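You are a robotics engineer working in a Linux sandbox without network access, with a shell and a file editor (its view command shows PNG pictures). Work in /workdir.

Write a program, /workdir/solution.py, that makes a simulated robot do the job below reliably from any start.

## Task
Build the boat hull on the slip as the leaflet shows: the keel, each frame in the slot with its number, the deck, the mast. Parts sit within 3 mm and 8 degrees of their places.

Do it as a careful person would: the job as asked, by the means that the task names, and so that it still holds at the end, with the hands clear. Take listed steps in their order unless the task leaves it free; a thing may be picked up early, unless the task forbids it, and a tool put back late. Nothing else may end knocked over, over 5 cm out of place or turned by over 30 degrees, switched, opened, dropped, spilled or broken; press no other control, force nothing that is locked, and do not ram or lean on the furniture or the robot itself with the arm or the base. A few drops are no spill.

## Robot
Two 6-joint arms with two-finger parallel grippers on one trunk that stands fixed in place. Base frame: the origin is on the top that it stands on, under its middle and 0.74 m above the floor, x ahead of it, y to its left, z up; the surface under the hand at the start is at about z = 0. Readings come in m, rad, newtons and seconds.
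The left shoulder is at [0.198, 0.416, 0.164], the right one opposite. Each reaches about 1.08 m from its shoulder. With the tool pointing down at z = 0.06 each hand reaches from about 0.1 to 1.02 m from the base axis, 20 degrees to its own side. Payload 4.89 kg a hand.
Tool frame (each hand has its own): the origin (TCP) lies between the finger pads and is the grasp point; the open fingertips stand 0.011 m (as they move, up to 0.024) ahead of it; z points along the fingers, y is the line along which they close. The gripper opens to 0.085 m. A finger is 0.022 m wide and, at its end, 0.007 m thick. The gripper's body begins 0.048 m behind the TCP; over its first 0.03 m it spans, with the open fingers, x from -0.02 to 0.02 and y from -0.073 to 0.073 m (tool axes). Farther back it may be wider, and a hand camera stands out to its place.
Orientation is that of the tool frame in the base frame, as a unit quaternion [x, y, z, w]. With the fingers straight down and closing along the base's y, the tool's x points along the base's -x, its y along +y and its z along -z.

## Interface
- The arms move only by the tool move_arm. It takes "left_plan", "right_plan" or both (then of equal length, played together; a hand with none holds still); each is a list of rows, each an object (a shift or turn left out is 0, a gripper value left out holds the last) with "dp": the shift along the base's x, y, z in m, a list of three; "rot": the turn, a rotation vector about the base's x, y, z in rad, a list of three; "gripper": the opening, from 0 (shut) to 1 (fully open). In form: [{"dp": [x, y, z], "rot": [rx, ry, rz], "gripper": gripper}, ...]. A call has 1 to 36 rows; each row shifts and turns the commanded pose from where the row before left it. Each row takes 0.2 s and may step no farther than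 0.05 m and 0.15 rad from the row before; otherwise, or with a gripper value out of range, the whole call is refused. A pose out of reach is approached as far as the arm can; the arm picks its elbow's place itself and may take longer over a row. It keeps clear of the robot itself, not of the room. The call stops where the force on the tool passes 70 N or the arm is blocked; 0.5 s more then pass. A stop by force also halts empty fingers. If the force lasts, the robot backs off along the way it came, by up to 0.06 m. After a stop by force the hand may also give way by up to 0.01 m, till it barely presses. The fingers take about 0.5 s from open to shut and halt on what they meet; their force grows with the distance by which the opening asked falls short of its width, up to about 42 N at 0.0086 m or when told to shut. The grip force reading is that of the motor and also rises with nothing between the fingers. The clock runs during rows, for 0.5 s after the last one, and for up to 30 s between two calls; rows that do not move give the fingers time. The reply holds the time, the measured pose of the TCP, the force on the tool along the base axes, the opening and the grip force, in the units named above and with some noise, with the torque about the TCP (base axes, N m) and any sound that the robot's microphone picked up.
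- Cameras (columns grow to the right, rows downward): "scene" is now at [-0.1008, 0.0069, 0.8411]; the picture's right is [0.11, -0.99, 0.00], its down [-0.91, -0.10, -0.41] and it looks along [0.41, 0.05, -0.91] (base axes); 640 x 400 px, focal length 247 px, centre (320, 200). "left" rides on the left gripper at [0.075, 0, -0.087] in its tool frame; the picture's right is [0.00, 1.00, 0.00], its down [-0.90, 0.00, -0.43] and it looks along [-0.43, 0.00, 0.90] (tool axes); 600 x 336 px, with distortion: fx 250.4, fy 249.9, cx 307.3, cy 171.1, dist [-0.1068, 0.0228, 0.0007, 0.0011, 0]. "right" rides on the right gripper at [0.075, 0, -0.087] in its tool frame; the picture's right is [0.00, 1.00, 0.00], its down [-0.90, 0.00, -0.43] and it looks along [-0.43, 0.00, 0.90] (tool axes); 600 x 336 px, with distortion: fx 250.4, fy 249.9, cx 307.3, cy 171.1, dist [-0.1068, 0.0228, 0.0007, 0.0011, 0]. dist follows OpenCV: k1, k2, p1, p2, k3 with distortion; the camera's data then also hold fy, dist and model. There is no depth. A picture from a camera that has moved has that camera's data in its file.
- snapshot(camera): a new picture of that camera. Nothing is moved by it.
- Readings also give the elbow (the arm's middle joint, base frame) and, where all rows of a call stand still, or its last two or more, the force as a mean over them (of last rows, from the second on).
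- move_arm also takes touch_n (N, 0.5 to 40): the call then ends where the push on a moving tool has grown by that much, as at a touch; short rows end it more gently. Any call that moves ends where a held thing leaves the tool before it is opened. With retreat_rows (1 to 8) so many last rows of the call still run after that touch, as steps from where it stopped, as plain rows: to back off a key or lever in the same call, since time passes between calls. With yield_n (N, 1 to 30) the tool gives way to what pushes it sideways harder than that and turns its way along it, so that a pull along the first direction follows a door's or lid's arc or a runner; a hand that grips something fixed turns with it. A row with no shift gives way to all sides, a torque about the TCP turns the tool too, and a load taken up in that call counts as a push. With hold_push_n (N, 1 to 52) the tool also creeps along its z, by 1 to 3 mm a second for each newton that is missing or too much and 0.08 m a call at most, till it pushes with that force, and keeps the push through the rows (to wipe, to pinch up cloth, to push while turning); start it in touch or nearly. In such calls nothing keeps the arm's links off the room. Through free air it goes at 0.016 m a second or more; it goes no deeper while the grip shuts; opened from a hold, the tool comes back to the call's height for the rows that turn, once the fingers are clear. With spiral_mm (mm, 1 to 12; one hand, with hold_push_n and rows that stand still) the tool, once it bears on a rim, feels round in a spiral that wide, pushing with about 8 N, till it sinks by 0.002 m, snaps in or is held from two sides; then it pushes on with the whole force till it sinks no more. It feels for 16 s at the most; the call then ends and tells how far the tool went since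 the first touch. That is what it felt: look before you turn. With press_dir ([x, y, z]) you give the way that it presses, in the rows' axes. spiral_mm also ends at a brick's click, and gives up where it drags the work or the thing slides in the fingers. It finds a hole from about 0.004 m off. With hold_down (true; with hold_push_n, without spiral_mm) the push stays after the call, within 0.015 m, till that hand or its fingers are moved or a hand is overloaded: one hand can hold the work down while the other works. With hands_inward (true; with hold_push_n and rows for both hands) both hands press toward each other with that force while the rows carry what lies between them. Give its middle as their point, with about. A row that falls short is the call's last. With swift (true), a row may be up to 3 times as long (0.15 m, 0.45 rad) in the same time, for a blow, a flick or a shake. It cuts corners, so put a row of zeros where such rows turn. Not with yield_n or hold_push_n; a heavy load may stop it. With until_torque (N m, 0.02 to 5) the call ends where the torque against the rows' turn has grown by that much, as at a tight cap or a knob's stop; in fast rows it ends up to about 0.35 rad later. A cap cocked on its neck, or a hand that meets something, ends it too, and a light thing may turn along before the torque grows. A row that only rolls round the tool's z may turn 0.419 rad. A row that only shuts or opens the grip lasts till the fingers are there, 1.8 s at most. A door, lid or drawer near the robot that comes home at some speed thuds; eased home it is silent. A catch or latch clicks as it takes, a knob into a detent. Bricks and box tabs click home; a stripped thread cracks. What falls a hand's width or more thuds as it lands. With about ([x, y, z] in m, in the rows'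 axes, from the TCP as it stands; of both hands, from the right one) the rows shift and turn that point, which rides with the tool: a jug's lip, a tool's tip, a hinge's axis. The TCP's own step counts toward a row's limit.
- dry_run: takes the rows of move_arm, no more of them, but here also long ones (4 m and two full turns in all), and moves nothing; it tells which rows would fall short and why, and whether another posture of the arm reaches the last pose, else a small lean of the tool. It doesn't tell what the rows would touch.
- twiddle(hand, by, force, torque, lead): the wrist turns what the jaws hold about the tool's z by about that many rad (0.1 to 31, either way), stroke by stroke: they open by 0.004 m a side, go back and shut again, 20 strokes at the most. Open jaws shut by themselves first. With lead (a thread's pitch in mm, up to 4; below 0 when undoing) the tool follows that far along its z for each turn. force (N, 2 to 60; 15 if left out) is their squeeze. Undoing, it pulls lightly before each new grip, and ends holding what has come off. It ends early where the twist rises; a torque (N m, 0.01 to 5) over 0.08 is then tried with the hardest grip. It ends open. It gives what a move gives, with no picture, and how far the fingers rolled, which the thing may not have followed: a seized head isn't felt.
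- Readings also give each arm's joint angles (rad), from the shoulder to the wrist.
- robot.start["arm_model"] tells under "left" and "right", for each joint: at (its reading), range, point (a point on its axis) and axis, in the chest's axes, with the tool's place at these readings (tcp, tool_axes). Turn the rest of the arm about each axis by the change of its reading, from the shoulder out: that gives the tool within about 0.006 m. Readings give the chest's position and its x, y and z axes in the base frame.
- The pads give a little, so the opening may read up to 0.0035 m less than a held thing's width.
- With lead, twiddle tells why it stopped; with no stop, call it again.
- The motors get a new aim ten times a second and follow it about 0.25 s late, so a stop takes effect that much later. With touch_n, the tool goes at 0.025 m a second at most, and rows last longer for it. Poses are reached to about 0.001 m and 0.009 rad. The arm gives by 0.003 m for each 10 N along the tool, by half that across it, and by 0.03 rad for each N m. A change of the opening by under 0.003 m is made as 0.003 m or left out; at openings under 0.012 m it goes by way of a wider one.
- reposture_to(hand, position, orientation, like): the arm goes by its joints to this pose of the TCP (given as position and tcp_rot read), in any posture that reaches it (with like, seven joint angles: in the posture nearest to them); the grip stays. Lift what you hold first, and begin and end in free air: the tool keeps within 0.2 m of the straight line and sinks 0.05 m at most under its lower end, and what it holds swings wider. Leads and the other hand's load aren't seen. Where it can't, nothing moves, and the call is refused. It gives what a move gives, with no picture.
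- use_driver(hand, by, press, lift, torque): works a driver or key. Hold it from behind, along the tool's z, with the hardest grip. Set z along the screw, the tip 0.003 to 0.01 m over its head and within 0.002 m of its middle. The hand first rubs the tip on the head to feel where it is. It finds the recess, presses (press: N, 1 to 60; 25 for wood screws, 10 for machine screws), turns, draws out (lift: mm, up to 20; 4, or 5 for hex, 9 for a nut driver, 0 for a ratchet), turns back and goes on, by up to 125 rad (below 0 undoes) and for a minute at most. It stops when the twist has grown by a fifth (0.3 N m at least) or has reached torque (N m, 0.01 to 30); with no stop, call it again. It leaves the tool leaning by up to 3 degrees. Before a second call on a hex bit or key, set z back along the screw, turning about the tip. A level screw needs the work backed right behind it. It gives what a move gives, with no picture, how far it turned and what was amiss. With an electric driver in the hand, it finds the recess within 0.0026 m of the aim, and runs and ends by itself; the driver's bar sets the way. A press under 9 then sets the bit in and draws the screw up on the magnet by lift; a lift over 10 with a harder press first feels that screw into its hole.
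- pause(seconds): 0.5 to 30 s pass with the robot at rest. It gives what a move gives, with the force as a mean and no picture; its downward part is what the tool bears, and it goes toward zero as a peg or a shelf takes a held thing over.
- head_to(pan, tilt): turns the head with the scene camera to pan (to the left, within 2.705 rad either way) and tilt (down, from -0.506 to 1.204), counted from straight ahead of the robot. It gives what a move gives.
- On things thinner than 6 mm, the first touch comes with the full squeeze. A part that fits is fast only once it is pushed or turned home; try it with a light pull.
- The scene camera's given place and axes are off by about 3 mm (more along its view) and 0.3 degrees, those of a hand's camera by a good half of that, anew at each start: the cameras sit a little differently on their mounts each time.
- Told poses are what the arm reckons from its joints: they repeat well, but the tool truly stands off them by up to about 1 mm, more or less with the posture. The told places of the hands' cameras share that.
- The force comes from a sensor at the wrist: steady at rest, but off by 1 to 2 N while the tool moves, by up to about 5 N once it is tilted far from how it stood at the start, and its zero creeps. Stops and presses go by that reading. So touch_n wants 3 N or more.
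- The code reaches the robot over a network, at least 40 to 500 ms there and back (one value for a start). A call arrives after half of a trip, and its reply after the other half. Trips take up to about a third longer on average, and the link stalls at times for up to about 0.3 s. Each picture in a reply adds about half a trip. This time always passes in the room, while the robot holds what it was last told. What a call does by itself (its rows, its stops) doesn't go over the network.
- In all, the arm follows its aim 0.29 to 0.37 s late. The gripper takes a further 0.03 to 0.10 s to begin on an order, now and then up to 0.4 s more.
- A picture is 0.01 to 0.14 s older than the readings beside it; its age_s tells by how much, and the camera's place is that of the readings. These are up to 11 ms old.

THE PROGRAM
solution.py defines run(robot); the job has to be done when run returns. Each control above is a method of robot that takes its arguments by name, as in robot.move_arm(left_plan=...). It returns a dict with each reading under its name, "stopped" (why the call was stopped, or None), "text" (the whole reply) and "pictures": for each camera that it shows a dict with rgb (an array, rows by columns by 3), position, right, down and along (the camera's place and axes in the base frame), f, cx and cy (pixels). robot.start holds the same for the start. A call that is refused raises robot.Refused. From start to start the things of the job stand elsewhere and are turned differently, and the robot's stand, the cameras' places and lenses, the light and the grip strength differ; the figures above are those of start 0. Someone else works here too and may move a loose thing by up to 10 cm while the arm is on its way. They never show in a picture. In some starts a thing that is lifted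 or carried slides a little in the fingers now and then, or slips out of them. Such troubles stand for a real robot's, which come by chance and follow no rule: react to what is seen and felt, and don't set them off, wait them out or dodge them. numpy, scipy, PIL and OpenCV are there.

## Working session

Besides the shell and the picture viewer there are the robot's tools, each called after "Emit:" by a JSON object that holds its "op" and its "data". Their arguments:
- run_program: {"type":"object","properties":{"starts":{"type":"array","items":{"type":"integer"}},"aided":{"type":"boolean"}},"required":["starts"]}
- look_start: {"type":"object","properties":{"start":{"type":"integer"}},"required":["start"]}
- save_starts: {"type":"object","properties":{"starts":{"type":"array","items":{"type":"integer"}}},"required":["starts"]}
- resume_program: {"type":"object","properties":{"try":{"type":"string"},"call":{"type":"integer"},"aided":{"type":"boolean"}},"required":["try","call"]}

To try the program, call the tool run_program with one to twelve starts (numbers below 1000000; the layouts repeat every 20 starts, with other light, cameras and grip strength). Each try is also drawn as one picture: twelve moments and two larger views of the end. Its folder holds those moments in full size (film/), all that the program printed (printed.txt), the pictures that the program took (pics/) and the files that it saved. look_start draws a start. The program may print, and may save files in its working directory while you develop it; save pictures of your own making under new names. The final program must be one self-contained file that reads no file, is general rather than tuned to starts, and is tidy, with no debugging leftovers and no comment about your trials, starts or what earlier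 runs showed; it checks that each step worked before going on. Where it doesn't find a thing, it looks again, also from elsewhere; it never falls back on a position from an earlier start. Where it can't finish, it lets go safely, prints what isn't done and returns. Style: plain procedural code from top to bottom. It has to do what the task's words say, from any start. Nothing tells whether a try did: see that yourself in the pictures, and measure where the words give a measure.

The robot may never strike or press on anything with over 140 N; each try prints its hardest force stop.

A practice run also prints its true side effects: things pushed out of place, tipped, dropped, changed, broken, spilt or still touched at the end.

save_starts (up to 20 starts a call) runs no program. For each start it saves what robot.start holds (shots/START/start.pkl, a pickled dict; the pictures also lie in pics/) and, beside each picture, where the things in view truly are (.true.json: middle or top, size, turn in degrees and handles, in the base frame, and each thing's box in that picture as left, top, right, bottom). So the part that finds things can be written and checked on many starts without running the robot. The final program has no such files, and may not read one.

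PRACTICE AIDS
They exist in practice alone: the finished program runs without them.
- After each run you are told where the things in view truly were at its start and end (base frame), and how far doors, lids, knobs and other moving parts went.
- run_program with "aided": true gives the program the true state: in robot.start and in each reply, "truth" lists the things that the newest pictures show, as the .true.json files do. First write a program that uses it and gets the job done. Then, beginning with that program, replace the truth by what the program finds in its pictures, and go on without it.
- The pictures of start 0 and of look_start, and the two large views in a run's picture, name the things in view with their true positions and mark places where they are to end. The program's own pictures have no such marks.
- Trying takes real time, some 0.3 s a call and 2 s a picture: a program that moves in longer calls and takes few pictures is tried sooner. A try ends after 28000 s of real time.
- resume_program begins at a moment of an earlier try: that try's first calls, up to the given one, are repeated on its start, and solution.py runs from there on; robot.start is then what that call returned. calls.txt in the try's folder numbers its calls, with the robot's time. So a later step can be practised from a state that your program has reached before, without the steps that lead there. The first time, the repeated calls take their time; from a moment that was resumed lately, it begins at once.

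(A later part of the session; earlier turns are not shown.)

```bash
cd /workdir && ls && wc -l src/*.py && cat src/a_shapes.py && cat dev/build.py
```

```text
dev
pics
runs
shots
solution.py
src
start0
tmp
  231 src/a_shapes.py
  375 src/b_vision.py
  320 src/c_motion.py
  207 src/d_grips.py
  634 src/e_job.py
 1767 total
"""Builds the boat hull on its slip: the keel, the five frames, the deck and the mast.

Every thing is found by fitting a model of its shape to the hand cameras' pictures. One hand carries a part while
the other watches, so that the part is measured against its seat just before it goes in, and again afterwards.
"""
import itertools

import cv2
import numpy as np
from scipy.spatial import cKDTree
from scipy.spatial.transform import Rotation

MM = 0.001
DEG = np.pi / 180
HANDS = ("left", "right")
OTHER = {"left": "right", "right": "left"}
SIDE = {"left": 1, "right": -1}
UP = np.array([0.0, 0.0, 1.0])
RANDOM = np.random.default_rng(0)
inv = np.linalg.inv


# ---------------------------------------------------------------- poses (4 x 4 matrices)

def rigid(rotation, position):
    matrix = np.eye(4)
    matrix[:3, :3] = rotation
    matrix[:3, 3] = position
    return matrix


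def pose(x=0.0, y=0.0, z=0.0, yaw=0.0, pitch=0.0, roll=0.0):
    return rigid(Rotation.from_euler("ZYX", [yaw, pitch, roll]).as_matrix(), [x, y, z])


def twist(step):
    """The pose that a shift and a rotation vector make."""
    return rigid(Rotation.from_rotvec(step[3:]).as_matrix(), step[:3])


def untwist(matrix):
    return np.r_[matrix[:3, 3], Rotation.from_matrix(matrix[:3, :3]).as_rotvec()]


def shifted(matrix, shift):
    return rigid(matrix[:3, :3], matrix[:3, 3] + shift)


def apply(matrix, points):
    return np.asarray(points) @ matrix[:3, :3].T + matrix[:3, 3]


def unit(vectors):
    return vectors / (np.linalg.norm(vectors, axis=-1, keepdims=True) + 1e-12)


def dot(a, b):
    return (a * b).sum(-1)


# ---------------------------------------------------------------- shapes (measures in mm)

def loft(base, top, wood=True):
    """A solid between two polygons with equally many corners."""
    base, top = np.array(base, float) * MM, np.array(top, float) * MM
    if np.cross(base, np.roll(base, -1, 0)).sum(0) @ (top - base).mean(0) < 0:
        base, top = base[::-1], top[::-1]
    return [(base, top, wood)]


def prism(outline, axis, low, high, wood=True):
    outline = np.array(outline, float)
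    return loft(np.insert(outline, axis, low, 1), np.insert(outline, axis, high, 1), wood)


def rectangle(x0, x1, y0, y1, z):
    return [(x0, y0, z), (x1, y0, z), (x1, y1, z), (x0, y1, z)]


def block(x0, x1, y0, y1, z0, z1, wood=True):
    return loft(rectangle(x0, x1, y0, y1, z0), rectangle(x0, x1, y0, y1, z1), wood)


def ring(radius, z, x=0.0):
    return [(x + radius * np.cos(a), radius * np.sin(a), z) for a in np.arange(12) * np.pi / 6]


def mirrored(half):
    return half + [(-x, z) for x, z in half[::-1]]


def mesh(solids):
    """The faces of these solids, and their edges, each with the two faces that meet there."""
    faces, edges, meeting, solid_of, wood_of = [], [], [], [], []
    for number, (base, top, wood) in enumerate(solids):
        count, first = len(base), len(faces)
        faces += [base[::-1], top]
        for i in range(count):
            j, side = (i + 1) % count, first + 2 + i
            faces.append(np.array([base[i], base[j], top[j], top[i]]))
            edges += [(base[i], base[j]), (top[j], top[i]), (base[j], top[j])]
            meeting += [(side, first), (side, first + 1), (side, first + 2 + j)]
        solid_of += [number] * (count + 2)
        wood_of += [wood] * (count + 2)
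    normals = unit(np.array([np.cross(face - face[0], np.roll(face, -1, 0) - face[0]).sum(0) for face in faces]))
    return {"faces": faces, "normal": normals, "corner": np.array([face[0] for face in faces]),
            "edges": np.array(edges), "meeting": np.array(meeting), "solid": np.array(solid_of),
            "wood": np.array(wood_of)}


def make_shape(solids, halo, spacing=5 * MM):
    """A mesh with a cloud of points on its surface, and a halo of points that lie just outside its outline."""
    shape = mesh(solids)
    cloud = [np.linspace(a, b, 2 + int(np.linalg.norm(b - a) / spacing))[:-1] for a, b in shape["edges"]]
    for face, normal in zip(shape["faces"], shape["normal"]):
        u = unit(face[1] - face[0])
        plane = np.array([u, np.cross(normal, u)])
        flat = ((face - face[0]) @ plane.T).astype(np.float32)
        spans = [np.arange(low + spacing / 2, high, spacing) for low, high in zip(flat.min(0), flat.max(0))]
        inside = [p for p in itertools.product(*spans) if cv2.pointPolygonTest(flat, tuple(map(float, p)), False) > 0]
        cloud.append(face[0] + np.reshape(inside, (-1, 2)) @ plane)
    cloud = np.vstack(cloud)
    shape["cloud"] = cloud[np.unique(np.round(cloud / (0.6 * spacing)), axis=0, return_index=True)[1]]
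    shape["middle"] = (cloud.min(0) + cloud.max(0)) / 2
    halo = np.array(halo, float) * MM
    shape["halo"] = np.vstack([np.linspace(a, b, 2 + int(np.linalg.norm(b - a) / spacing))
                               for a, b in zip(halo, np.roll(halo, -1, 0))])
    return shape


SLOT_X = (79, 35, -9, -53, -97)
FRAME_WIDTH = (52, 80, 100, 90, 66)
FRAMES = tuple("frame %d" % number for number in range(1, 6))
PARTS = ("keel",) + FRAMES + ("deck", "mast")
TAB_X = (-135, 121)
MAST_X = 13
RACK_PITCH = 46


def keel_shape():
    outline = [(-145, 0), (-145, 76), (-125, 76), (-121, 56)]
    for x in SLOT_X[::-1]:
        outline += [(x - 4.75, 56), (x - 3.3, 54), (x - 3.3, 36), (x + 3.3, 36), (x + 3.3, 54), (x + 4.75, 56)]
    outline += [(103, 56), (107, 76), (145, 76), (135.5, 50.6), (120.7, 27.2), (100.4, 9), (75, 0.4), (60, 0)]
    solids = prism(outline, 1, -3, 3) + block(MAST_X - 10, MAST_X + 10, -10, 10, 28.5, 56)
    for x in TAB_X:
        solids += block(x - 6, x + 6, -3, 3, 76, 81)
        solids += loft(rectangle(x - 6, x + 6, -3, 3, 81), rectangle(x - 3.6, x + 3.6, -1.3, 1.3, 85))
    halo = [(-152, -7), (-152, 90), (-118, 90), (-114, 64), (96, 64), (100, 90), (154, 90), (130, 20), (80, -7)]
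    return make_shape(solids, np.insert(halo, 1, 0, 1))


def frame_shape(width):
    heights = (60, 47, 34, 23, 14, 7, 2.5, 0.6, 0)
    shares = (1, 0.983, 0.947, 0.885, 0.81, 0.71, 0.6, 0.47, 0.25)
    half = [(share * width / 2, z) for share, z in zip(shares, heights)] + [(4.75, 0), (3.3, 2), (3.3, 20)]
    halo = mirrored([(width / 2 + 5, 66), (width / 2 + 4, 30), (0.35 * width + 4, -5)])
    return make_shape(prism(mirrored(half), 1, -3, 3), np.insert(halo, 1, 0, 1), 4 * MM)


def deck_shape():
    half = list(zip((-149, -125, -100, -75, -55, -35, -15, 5, 25, 50, 80, 110, 143, 149),
                    (22, 29, 36.2, 42.45, 46.65, 49.8, 51.2, 49.6, 45.7, 38.6, 28.7, 17.8, 5.3, 2.7)))
    outline = half + [(x, -y) for x, y in half[::-1]]
    solids = prism(outline, 2, 0, 4) + block(-71, -1.6, -17.3, 17.3, 4, 22, False) + block(-74, 1, -20, 20, 22, 25)
    halo = [(1.05 * x, y + 7 * np.sign(y), 2) for x, y in outline]
    return make_shape(solids, halo)


def mast_shape():
    steps = [ring(radius, z) for radius, z in ((2.4, 0), (5, 5), (5, 92), (3.5, 173), (4.1, 178), (2.4, 182))]
    solids = [solid for low, high in zip(steps, steps[1:]) for solid in loft(low, high)]
    halo = [(0, -11, -8), (0, 11, -8), (0, 11, 190), (0, -11, 190)]
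    return make_shape(solids, halo, 4 * MM)


def slip_shape():
    solids = block(-155, 155, -45, 45, 0, 12, False)
    for side in (-1, 1):
        rail = [(3.15, 12), (18.15, 12), (18.15, 25), (5.2, 25), (3.15, 21.8)]
        solids += prism([(side * y, z) for y, z in rail], 0, -127.7, 79)
    solids += prism([(-152.8, 12), (-140.4, 12), (-140.4, 42.7), (-143.6, 50), (-152.8, 50)], 1, -15, 15)
    solids += prism([(108, 12), (135, 12), (135, 37.2), (125.5, 37.2), (108, 21)], 1, -15, 15)
    return make_shape(solids, rectangle(-165, 165, -55, 55, 0))


def rack_shape():
    solids = block(-65, 65, -120, 120, 0, 8, False)
    for y in RACK_PITCH * np.arange(-2, 3):
        solids += block(-30, 30, y + 3.5, y + 9.6, 8, 32) + block(-30, 30, y - 9.6, y - 3.5, 8, 32)
    return make_shape(solids, rectangle(-75, 75, -130, 130, 0))


def board_shape():
    solids = block(-150, 150, -95, 95, 0, 8, False) + block(-139, -113, -93, -67, 8, 34)
    for x in (-90, 53):
        solids += block(x - 15, x + 15, 69.3, 77.5, 8, 23.7) + block(x - 15, x + 15, 54.5, 62.7, 8, 23.7)
    return make_shape(solids, rectangle(-160, 160, -105, 105, 0), 6 * MM)


SHAPE = {"keel": keel_shape(), "deck": deck_shape(), "mast": mast_shape(), "slip": slip_shape(),
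         "rack": rack_shape(), "board": board_shape()}
SHAPE.update({name: frame_shape(width) for name, width in zip(FRAMES, FRAME_WIDTH)})

# Where the holders of the board and of the rack are, and where each part belongs on the thing that takes it.
HOLDER = {"keel": ("board", pose(1 * MM, 66 * MM, 8 * MM)), "mast": ("board", pose(-126 * MM, -80 * MM, 8 * MM))}
HOLDER.update({name: ("rack", pose(0, RACK_PITCH * MM * (i - 2), 8 * MM)) for i, name in enumerate(FRAMES)})
SEAT = {"keel": ("slip", pose(6 * MM, 0, 12 * MM)), "deck": ("keel", pose(0, 0, 76 * MM)),
        "mast": ("deck", pose(MAST_X * MM, 0, -44 * MM))}
SEAT.update({name: ("keel", pose(x * MM, 0, 16 * MM, np.pi / 2)) for name, x in zip(FRAMES, SLOT_X)})

FULL_GAP = 0.085


def tip_reach(gap):
    """How far the fingertips stand ahead of the TCP at this opening."""
    return np.interp(gap, [0, 0.021, 0.0425, 0.059, 0.0725, 0.085], [0.024, 0.024, 0.022, 0.0192, 0.0155, 0.0107])


def hand_boxes(gap):
    """The hand as boxes in the tool frame: both pads first, then fingers, knuckles, body and camera."""
    g, tip = gap / 2 / MM, tip_reach(gap) / MM
    boxes = []
    for half_width, inner, outer, back, front in ((11, g, g + 7, tip - 38, tip), (11, g + 7, g + 13, tip - 40, tip - 6),
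                                                  (19.5, g + 2, g + 31, tip - 60, tip - 39)):
        boxes += [(-half_width, half_width, inner, outer, back, front),
                  (-half_width, half_width, -outer, -inner, back, front)]
    wide = max(64, g + 32)
    boxes += [(-19.5, 19.5, -wide, wide, -95, min(tip - 60, -45)), (-40, 40, -42, 42, -200, -95),
              (-56, 93, -20, 20, -128, -82)]
    return np.array(boxes, float)
import sys,glob,re
src=''.join(open(f).read() for f in sorted(glob.glob('/workdir/src/[a-e]_*.py')))
if sys.argv[1]=='final':
    src=''.join(l for l in src.splitlines(True) if not re.match(r'\s*log\(',l))
else:
    src+=open('/workdir/dev/wrap.py').read()
    for f in sys.argv[2:]: src+=open(f).read()
open('/workdir/solution.py','w').write(src);compile(src,'s','exec');print(len(src.splitlines()),'lines')
```

```bash
cd /workdir && cat src/b_vision.py
```

```text
# ---------------------------------------------------------------- pictures

WHERE = {}  # each thing's pose, as far as it is known; a held part has its pose in ARM instead
LOST = {}  # where a part was last known to be, when it is no longer there
ROOM = {"sides": (-0.65, 0.65), "y": np.array([0.0]), "far": np.array([0.8])}  # the free bench, till it is measured
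MOUNT = {hand: np.eye(4) for hand in HANDS}  # how each hand's camera truly sits against its told place
TINT = {}  # each camera's colour of the bench
FINE = 2  # models are drawn this many times finer than the pictures


def develop(picture, camera, hands):
    """A picture without distortion, with maps of how surely each pixel shows wood, and the bench."""
    rgb = picture["rgb"].astype(np.float32)
    rows, columns = rgb.shape[:2]
    lens = np.array([[picture["f"], 0, picture["cx"]], [0, picture.get("fy", picture["f"]), picture["cy"]], [0, 0, 1]])
    size = (columns + 60, rows + 24)
    plain = np.array([[picture["f"], 0, size[0] / 2], [0, picture["f"], size[1] / 2], [0, 0, 1]])
    x, y = cv2.initUndistortRectifyMap(lens, np.array(picture.get("dist", [0.0] * 5)), None, plain, size, cv2.CV_32FC1)
    rgb = np.clip(cv2.remap(rgb, x, y, cv2.INTER_CUBIC, borderMode=cv2.BORDER_REPLICATE), 0, 255)
    tone = np.log(cv2.GaussianBlur(rgb, (0, 0), 0.7) + 6)
    colour = np.dstack([tone[..., 0] - tone[..., 1], tone[..., 1] - tone[..., 2], tone[..., 1]])
    green = colour[colour[..., 0] - 0.35 * colour[..., 1] < -0.2]
    if len(green) > 3000:
        TINT[camera] = np.median(green[green[:, 2] >= np.percentile(green[:, 2], 70)], axis=0)
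    red, yellow, bright = np.moveaxis(colour - TINT.get(camera, (-0.23, 0.19, 4.8)), 2, 0)
    bench = 0.5 - 0.5 * np.tanh((red - 0.3 * yellow - 0.14) / 0.06)
    glare = np.clip((rgb[..., 0] - 225) / 25, 0, 1)
    wood = 0.5 + 0.5 * np.tanh((red + 0.5 * yellow + 0.04 * np.minimum(bright, 0) + 0.16 * glare - 0.3) / 0.08)
    axes = Rotation.from_matrix(np.array([picture["right"], picture["down"], picture["along"]]).T).as_matrix()
    return {"camera": camera, "told": rigid(axes, picture["position"]), "f": picture["f"], "centre": plain[:2, 2],
            "rgb": rgb, "wood": (wood * (1 - bench)).astype(np.float32), "bench": bench.astype(np.float32),
            "valid": (x > 1) & (x < columns - 2) & (y > 1) & (y < rows - 2), "hands": hands, "nudge": np.eye(4),
            "nearest": 0.02}


def eye(view):
    return view["told"] @ MOUNT.get(view["camera"], np.eye(4)) @ view["nudge"]


def pixels(view, points):
    """Where points, given in the camera's frame, show in the picture."""
    return view["f"] * points[..., :2] / np.maximum(points[..., 2:], 1e-3) + view["centre"]


def read(image, places, scale=1):
    """The image's values at these places of the picture; beyond it, those at its border."""
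    at = ((places + 0.5) * scale).astype(int)
    return image[np.clip(at[..., 1], 0, image.shape[0] - 1), np.clip(at[..., 0], 0, image.shape[1] - 1)]


def draw(view, world):
    """What the camera would see of the world and the hands: depth and face at each pixel, and each face's data."""
    meshes = [(name, SHAPE[name], place) for name, place in world.items()]
    for hand, (tool, gap) in view["hands"].items():
        boxes = hand_boxes(gap)[:7 if hand == view["camera"] else None] + 0.7 * np.array([-1, 1] * 3)
        meshes.append((hand, mesh([solid for box in boxes for solid in block(*box, wood=False)]), tool))
    height, width = FINE * np.array(view["valid"].shape)
    depth, label = np.full((height, width), 9, np.float32), np.zeros((height, width), np.int32)
    across = (((np.arange(width) + 0.5) / FINE - 0.5 - view["centre"][0]) / view["f"]).astype(np.float32)
    down = (((np.arange(height) + 0.5) / FINE - 0.5 - view["centre"][1]) / view["f"]).astype(np.float32)
    first, normals, levels, solids, wood = {}, [np.zeros((1, 3))], [[9]], [[-1]], [[False]]
    for name, shape, place in meshes:
        relative = inv(eye(view)) @ place
        first[name] = sum(map(len, solids))
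        normals.append(shape["normal"] @ relative[:3, :3].T)
        solids.append(shape["solid"] + first[name])
        wood.append(shape["wood"])
        levels.append(dot(normals[-1], apply(relative, shape["corner"])))
        for face in np.nonzero(levels[-1] < 0)[0]:
            corners = apply(relative, shape["faces"][face])
            outline = (pixels(view, corners) + 0.5) * FINE - 0.5
            x0, y0 = np.maximum(outline.min(0), 0).astype(int)
            x1, y1 = np.minimum(outline.max(0) + 2, (width, height)).astype(int)
            if x0 >= x1 or y0 >= y1 or corners[:, 2].min() < 0.005:
                continue
            covered = np.zeros((y1 - y0, x1 - x0), np.uint8)
            cv2.fillPoly(covered, [np.round((outline - (x0, y0)) * 16).astype(np.int32)], 1, shift=4)
            nx, ny, nz = normals[-1][face].astype(np.float32)
            slant = np.minimum(nx * across[None, x0:x1] + ny * down[y0:y1, None] + nz, np.float32(-1e-4))
            z = np.clip(np.float32(levels[-1][face]) / slant, corners[:, 2].min(), corners[:, 2].max())
            nearer = (covered > 0) & (z < depth[y0:y1, x0:x1])
            depth[y0:y1, x0:x1][nearer] = z[nearer]
            label[y0:y1, x0:x1][nearer] = first[name] + face
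    return {"depth": depth, "face": label, "first": first, "normal": np.vstack(normals),
            "level": np.concatenate(levels), "solid": np.concatenate(solids), "wood": np.concatenate(wood)}


# ---------------------------------------------------------------- fitting models to the pictures' edges

STEP = 0.5  # pixels between two readings across an edge


def visible_edges(view, drawing, name, place):
    """Points along the thing's visible edges (camera frame), the way out across each, and which part wood from none."""
    shape, relative = SHAPE[name], inv(eye(view)) @ place
    normals = shape["normal"] @ relative[:3, :3].T
    front = (dot(normals, apply(relative, shape["corner"])) < 0)[shape["meeting"]]
    sharp = dot(*normals[shape["meeting"].T]) < 0.8
    ends = apply(relative, shape["edges"])
    run = np.diff(pixels(view, ends), axis=1)[:, 0]
    wanted = np.where(front.all(1), sharp, front.any(1)) & (ends[..., 2].min(1) > 0.02)
    counts = np.where(wanted, np.minimum(np.linalg.norm(run, axis=1) / 3 + 0.3, 100), 0).astype(int)
    edge = np.repeat(np.arange(len(ends)), counts)
    share = (np.arange(len(edge)) - np.repeat(np.cumsum(counts) - counts, counts) + 0.5) / counts[edge]
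    points = ends[edge, 0] + share[:, None] * (ends[edge, 1] - ends[edge, 0])
    out = unit(run[edge, ::-1] * (-1, 1)) * np.where(front[edge, :1], 1, -1)
    pair = np.where(front[edge, :1], shape["meeting"][edge], shape["meeting"][edge, ::-1]) + drawing["first"][name]
    at, z = pixels(view, points), points[:, 2]
    inner, outer, beyond = (read(drawing["face"], at + far * out, FINE) for far in (-1.2, 1.2, 3.5))
    inner_z, outer_z = (read(drawing["depth"], at + far * out, FINE) for far in (-1.2, 1.2))
    own = (drawing["solid"][inner] == drawing["solid"][pair[:, 0]]) & (np.abs(inner_z - z) < 0.08 * z)
    apart = np.abs(dot(drawing["normal"][outer], points) - drawing["level"][outer]) > 1.5 * MM
    apart |= dot(drawing["normal"][inner], drawing["normal"][outer]) < 0.8
    outline = own & apart & (outer_z > 0.985 * z) & (outer != inner)
    crease = (inner == pair[:, 0]) & (outer == pair[:, 1])
    keep = np.where(front[edge].all(1), crease, outline) & (z > view["nearest"])
    keep &= read(view["valid"], at + 4 * out) & read(view["valid"], at - 4 * out)
    border = drawing["wood"][inner] & ~drawing["wood"][outer] & ~drawing["wood"][beyond]
    return points[keep], out[keep], border[keep]


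def across_edges(view, at, out, border, reach):
    """The contrast across each edge at offsets up to reach, and how well each offset would suit the model."""
    offsets = np.arange(-reach - 3, reach + 3.1, STEP)
    colour, wood = 0, 0
    for aside in (-1, 0, 1):
        xy = (at[:, None] + offsets[:, None] * out[:, None] + aside * out[:, None, ::-1] * (1, -1)).astype(np.float32)
        colour = colour + cv2.remap(view["rgb"], xy, None, cv2.INTER_CUBIC, borderMode=cv2.BORDER_REPLICATE) / 3
        wood = wood + cv2.remap(view["wood"], xy, None, cv2.INTER_LINEAR, borderMode=cv2.BORDER_REPLICATE) / 3
    slope = np.linalg.norm(colour[:, 8:-4] - colour[:, 4:-8], axis=2)
    contrast = slope / (np.linalg.norm(colour[:, 6:-6], axis=2) + 60)
    strength = contrast ** 2 / (contrast ** 2 + 0.09 ** 2)
    fall = (wood[:, :-12] + wood[:, 2:-10] - wood[:, 12:] - wood[:, 10:-2]) / 2
    return slope, strength, np.where(border[:, None], 0.6 * strength + 0.7 * fall, strength)


def leverage(view, points, out):
    """How many pixels each edge point moves across its edge for each metre that it moves along the camera's axes."""
    return view["f"] / points[:, 2:] * np.c_[out, -dot(out, points[:, :2]) / points[:, 2]]


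def coarse_step(marks, bodies, done, spreads):
    """The change of all unknowns that suits the edges best: many guesses are each drawn to the edges near them."""
    jacobian, suits = (np.vstack([mark[part] for mark in marks]) for part in (1, 4))
    owner = np.concatenate([np.full(len(mark[4]), [mark[0] in body[0] for body in bodies].index(True)) for mark in marks])
    some = np.concatenate([RANDOM.permutation(np.nonzero(owner == index)[0])[:450] for index in set(owner)])
    jacobian, suits, spread = jacobian[some].reshape(len(some), -1), suits[some], spreads.ravel()
    middle, rows = suits.shape[1] // 2, np.arange(len(some))
    offsets, lure = STEP * np.arange(-middle, middle + 1), np.maximum(suits, 0) ** 3
    stiffness = 0.5 / spread ** 2
    width = 1 / np.sqrt(1 / spread ** 2 + (jacobian ** 2).sum(0) / (jacobian != 0).sum(0).clip(1) / (0.5 * offsets[-1]) ** 2)
    steps = RANDOM.normal(size=(240, len(spread))) * spread * np.linspace(0, 1.2, 240)[:, None]
    for shrink in (1, 1, 0.8, 0.6, 0.4, 0):
        for blur in (1.2 + 0.12 * offsets[-1] * shrink, 1.5, 1.0):
            mass, moment = (cv2.GaussianBlur(table, (2 * middle + 1, 1), blur / STEP, borderType=cv2.BORDER_CONSTANT)
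                            for table in (lure, lure * offsets))
            pull = np.pad(moment - mass * offsets, ((0, 0), (1, 1)))
            give = inv(jacobian.T @ (0.5 * mass.max(1)[:, None] * jacobian) + np.diag(stiffness))
            for _ in range(3):
                columns = np.clip(np.round(steps @ jacobian.T / STEP).astype(int) + middle + 1, 0, 2 * middle + 2)
                steps += (pull[rows, columns] @ jacobian - (1 - 0.8 * shrink) * stiffness * (steps + done.ravel())) @ give
        columns = np.clip(np.round(steps @ jacobian.T / STEP).astype(int) + middle + 1, 0, 2 * middle + 2)
        gains = np.pad(suits, ((0, 0), (1, 1)), constant_values=0.1)[rows, columns].sum(1)
        best = steps[np.argsort(0.8 * (((steps + done.ravel()) / spread) ** 2).sum(1) - gains)[:12]]
        stirred = np.repeat(RANDOM.uniform(size=(84, len(spreads))) < 0.5, 6, 1)
        steps = np.vstack([best, np.repeat(best, 7, 0) + stirred * RANDOM.normal(size=stirred.shape) * width * shrink])
    return best[0].reshape(done.shape)


def nearest_peak(slope, strength):
    """The offset of the strongest edge near the middle of each row, and how far to trust it."""
    middle, rows = slope.shape[1] // 2, np.arange(len(slope))
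    peaks = (slope[:, 1:-1] >= slope[:, :-2]) & (slope[:, 1:-1] > slope[:, 2:])
    near = np.exp(-2 * (np.arange(1 - middle, middle) / middle) ** 2)
    column = (peaks * np.sqrt(slope[:, 1:-1]) * near).argmax(1) + 1
    before, top, after = (slope[rows, column + shift] for shift in (-1, 0, 1))
    fraction = np.clip(0.5 * (before - after) / np.minimum(before - 2 * top + after, -1e-6), -0.5, 0.5)
    return (column - middle + fraction) * STEP, peaks.any(1) * strength[rows, column]


def spread_of(shift, turn):
    """How unsure a pose is: mm along and degrees about each of its axes."""
    return np.r_[np.ones(3) * shift * MM, np.ones(3) * turn * DEG]


NUDGE = spread_of(1, 0.15)  # how far a camera may be from its told place, in any one posture of the arm


def edge_marks(views, world, bodies, pivots, reach):
    """For each thing in each view: its name, how its edge points move with every unknown, and the contrast there."""
    marks = []
    for number, view in enumerate(views):
        drawing = draw(view, world)
        for name in dict.fromkeys(name for body in bodies for name in body[0]):
            points, out, border = visible_edges(view, drawing, name, world[name])
            if len(points):
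                pull = leverage(view, points, out)
                jacobian = np.zeros((len(points), len(bodies) + len(views) + 2, 6))
                for index, pivot in enumerate(pivots):
                    to_pivot = inv(pivot) @ eye(view)
                    push = pull @ to_pivot[:3, :3].T * (name in bodies[index][0])
                    jacobian[:, index] = np.c_[push, np.cross(apply(to_pivot, points), push)]
                jacobian[:, len(bodies) + number] = -np.c_[pull, np.cross(points, pull)]
                jacobian[:, HANDS.index(view["camera"]) - 2] = jacobian[:, len(bodies) + number]
                marks.append((name, jacobian, *across_edges(view, pixels(view, points), out, border, reach)))
    return marks


def fine_step(marks, done, spreads, reach):
    """The small change of all unknowns together that puts the edge points on the nearest edges."""
    jacobian, slope, strength = (np.vstack([mark[part] for mark in marks]) for part in (1, 2, 3))
    jacobian = jacobian.reshape(len(jacobian), -1)
    offsets, trust = nearest_peak(slope, strength)
    step, stiffness = np.zeros(done.size), spreads.ravel() ** -2
    for _ in range(6):
        weights = trust / (1 + ((offsets - jacobian @ step) / (0.4 * reach)) ** 2) ** 2
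        step = np.linalg.solve(jacobian.T @ (jacobian * weights[:, None]) + np.diag(stiffness),
                               jacobian.T @ (weights * offsets) - stiffness * done.ravel())
    return step.reshape(done.shape)


def fit(views, world, bodies, sweeps=(14, 6), calibrate=False):
    """Moves each body, a tuple (names, pivot, spread), till its edges lie on the pictures' edges.

    A body whose things are also in an earlier one is the play that they have on it. Each camera may be off a little.
    Returns the new world, and for each name how well it fits (about 1 at best) and on how many points.
    """
    views, start, world = [dict(view) for view in views], world, dict(world)
    loose = spread_of((1.7, 1.7, 2.5), 0.2) if calibrate else spread_of(0.01, 0.001)
    spreads = np.array([body[2] for body in bodies] + [NUDGE] * len(views) + [loose] * 2)
    done, mounts = np.zeros_like(spreads), dict(MOUNT)
    for reach in sweeps + (3, 2.5, 2, 1):
        pivots = [body[1] @ pose(*step[:3]) for body, step in zip(bodies, done)]
        marks = edge_marks(views, world, bodies, pivots, reach)
        if reach == 1 or not marks:
            break
        done += coarse_step(marks, bodies, done, spreads) if reach in sweeps else fine_step(marks, done, spreads, reach)
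        world = dict(start)
        for (names, pivot, _), step in reversed(list(zip(bodies, done))):
            world.update({name: pivot @ twist(step) @ inv(pivot) @ world[name] for name in names})
        for view, step in zip(views, done[len(bodies):]):
            view["nudge"] = twist(step)
        if calibrate:
            MOUNT.update({hand: mounts[hand] @ twist(step) for hand, step in zip(HANDS, done[-2:])})
    quality = {}
    for name in {name for body in bodies for name in body[0]}:
        suits = np.concatenate([[]] + [mark[4][:, 1:-1].max(1) for mark in marks if mark[0] == name])
        quality[name] = (suits.sum() / (len(suits) + 10), len(suits))
    return world, quality


# ---------------------------------------------------------------- searching the pictures for a thing

def over_free_bench(view):
    """Which pixels look toward the free part of the bench."""
    rows, columns = np.indices(view["valid"].shape)
    rays = np.dstack([columns - view["centre"][0], rows - view["centre"][1], np.full(rows.shape, view["f"])])
    rays, origin = rays @ eye(view)[:3, :3].T, eye(view)[:3, 3]
    x, y, _ = np.moveaxis(origin + rays * origin[2] / np.maximum(-rays[..., 2:], 1e-6), 2, 0)
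    return (x < np.interp(y, ROOM["y"], ROOM["far"]) + 0.005) & (y > ROOM["sides"][0]) & (y < ROOM["sides"][1])


def evidence(view, world):
    """Maps that speak for (+1) or against (-1) wood that no known thing accounts for, and the bare bench."""
    drawing = draw(view, world)
    faces = drawing["face"][::FINE, ::FINE]
    widen = np.ones((5, 5), np.uint8)
    known = (cv2.dilate(drawing["wood"][faces].astype(np.uint8), widen) > 0) | ~over_free_bench(view)
    hand = faces >= min(drawing["first"][hand] for hand in view["hands"])
    seen = view["valid"] & ~hand
    seen[[0, -1]] = seen[:, [0, -1]] = False
    wood = np.where(known, np.minimum(2 * view["wood"] - 1, 0), 2 * view["wood"] - 1)
    return np.dstack([wood, 2 * view["bench"] - 1]) * seen[..., None].astype(np.float32)


def probes(names, places):
    """Points that tell whether these things are there, and what each adds for wood and for bench."""
    first = SHAPE[names[0]]
    cloud = np.vstack([apply(place, SHAPE[name]["cloud"]) for name, place in zip(names, places)])
    if names[0] in PARTS:
        groups = [(cloud, 110, (1, 0)), (first["halo"], 60, (-0.6, 0))]
    else:
        top = first["faces"][1][0, 2]
        plate, above = cloud[np.abs(cloud[:, 2] - top) < 1e-4], cloud[cloud[:, 2] > top + 6 * MM]
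        plate = plate[cKDTree(above[:, :2]).query(plate[:, :2])[0] > 10 * MM]
        groups = [(above, 70, (0.5, 0)), (plate, 70, (-0.15, -0.45)), (first["halo"], 50, (0, 0.5))]
    points = np.vstack([group[RANDOM.choice(len(group), count)] for group, count, _ in groups])
    return points, np.vstack([np.tile(weights, (count, 1)) / count for _, count, weights in groups])


def support(views, maps, poses, points, weights):
    """How well the maps bear out the probe points, for each of many poses."""
    points = np.c_[points, np.ones(len(points))].astype(np.float32)
    total = np.zeros(len(poses))
    for view, image in zip(views, maps):
        relative = (inv(eye(view)) @ poses)[:, :3].astype(np.float32)
        for begin in range(0, len(poses), 2000):
            seen = (relative[begin:begin + 2000].reshape(-1, 4) @ points.T).reshape(-1, 3, len(points))
            scale = np.float32(view["f"]) / np.maximum(seen[:, 2], np.float32(0.01))
            x, y = (seen[:, axis] * scale + np.float32(view["centre"][axis]) for axis in (0, 1))
            values = cv2.remap(image, np.clip(x, -9, 999), np.clip(y, -9, 999), cv2.INTER_LINEAR)
            total[begin:begin + 2000] += values.reshape(len(values), -1) @ weights.ravel().astype(np.float32)
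    return total


def many_poses(rotations, positions):
    poses = np.tile(np.eye(4), (len(positions), 1, 1))
    poses[:, :3, :3], poses[:, :3, 3] = rotations, positions
    return poses


def above_bench(name, poses):
    """The poses, raised where they would have the thing reach into the bench."""
    lowest = (poses[:, 2, :3] @ SHAPE[name]["edges"][:, 0].T).min(1) + poses[:, 2, 3]
    poses[:, 2, 3] -= np.minimum(lowest, 0)
    return poses


def seeds(name, views, maps, zone, standing, count=12000):
    """Random poses of the thing where the maps leave room for it; standing is its height if it stands upright."""
    spots = RANDOM.uniform((*zone[0], 0), (*zone[1], 0.2 if standing is None else 0.03), (120000, 3))
    spots[:, 2] *= RANDOM.uniform(size=len(spots))
    merit = support(views, maps, many_poses(np.eye(3), spots), np.zeros((1, 3)), np.array([[1, -0.5 * (name not in PARTS)]]))
    spots = spots[RANDOM.choice(np.argsort(-merit)[:400 if standing is None else 8000], count)]
    yaws = Rotation.from_rotvec(np.outer(RANDOM.uniform(-np.pi, np.pi, count), UP))
    cloud = SHAPE[name]["cloud"]
    if standing is not None:
        spots -= yaws.apply(0.5 * cloud[RANDOM.choice(len(cloud), count)])
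        spots[:, 2] = standing
        return many_poses(yaws.as_matrix(), spots)
    rolls = RANDOM.choice([0, 0, 0, 0, 2] if name == "deck" else [0, 1, 1, -1, -1], count) * np.pi / 2
    tilts = RANDOM.normal(size=(count, 3)) * RANDOM.choice([0.03, 0.1, 0.3, 0.8], (count, 1))
    turns = yaws * Rotation.from_rotvec(tilts) * Rotation.from_rotvec(np.outer(rolls, (1, 0, 0)))
    return above_bench(name, many_poses(turns.as_matrix(), spots - turns.apply(cloud[RANDOM.choice(len(cloud), count)])))


def search(names, places, views, world, zone, standing=None):
    """The likeliest few poses of a thing (the first of names; the others ride on it at places) within the zone."""
    name = names[0]
    maps = [evidence(view, world) for view in views]
    points, weights = probes(names, places)
    middle = SHAPE[name]["middle"]
    free = np.ones(6) if standing is None else np.array([1, 1, 0, 0, 0, 1])
    poses = seeds(name, views, maps, zone, standing)
    scores = support(views, maps, poses, points, weights)
    for round_, shrink in enumerate(np.geomspace(1, 0.1, 24)):
        kept = np.argsort(-scores)[:max(40, 300 - 25 * round_)]
        poses, scores = np.repeat(poses[kept], 12, 0), np.repeat(scores[kept], 12)
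        steps = RANDOM.normal(size=(len(poses), 6)) * free * shrink * ([0.015] * 3 + [0.25] * 3)
        steps *= (RANDOM.uniform(size=steps.shape) < 0.6) * (np.arange(len(poses)) % 12 > 0)[:, None]
        turned = Rotation.from_rotvec(steps[:, 3:]).as_matrix() @ poses[:, :3, :3]
        poses = many_poses(turned, poses[:, :3, 3] + (poses[:, :3, :3] - turned) @ middle + steps[:, :3])
        scores = support(views, maps, above_bench(name, poses), points, weights)
        winners = scores.reshape(-1, 12).argmax(1) + np.arange(0, len(poses), 12)
        poses, scores = poses[winners], scores[winners]
    found = []
    for index in np.argsort(-scores):
        if scores[index] > 0.6 * scores.max() and all(misfit(name, poses[index], other) > 0.012 for other in found):
            found.append(poses[index])
    return found[:6]


def likenesses(name):
    """The turns after which the thing looks and serves the same."""
    count = 12 if name == "mast" else 2 if name in FRAMES + ("rack",) else 1
    return [pose(yaw=2 * np.pi * i / count) for i in range(count)]


def misfit(name, one, other):
    """The farthest that a corner of the thing lies from where it would in the other pose."""
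    corners = SHAPE[name]["edges"][:, 0]
    return min(np.linalg.norm(apply(one @ turn, corners) - apply(other, corners), axis=1).max()
               for turn in likenesses(name))
```

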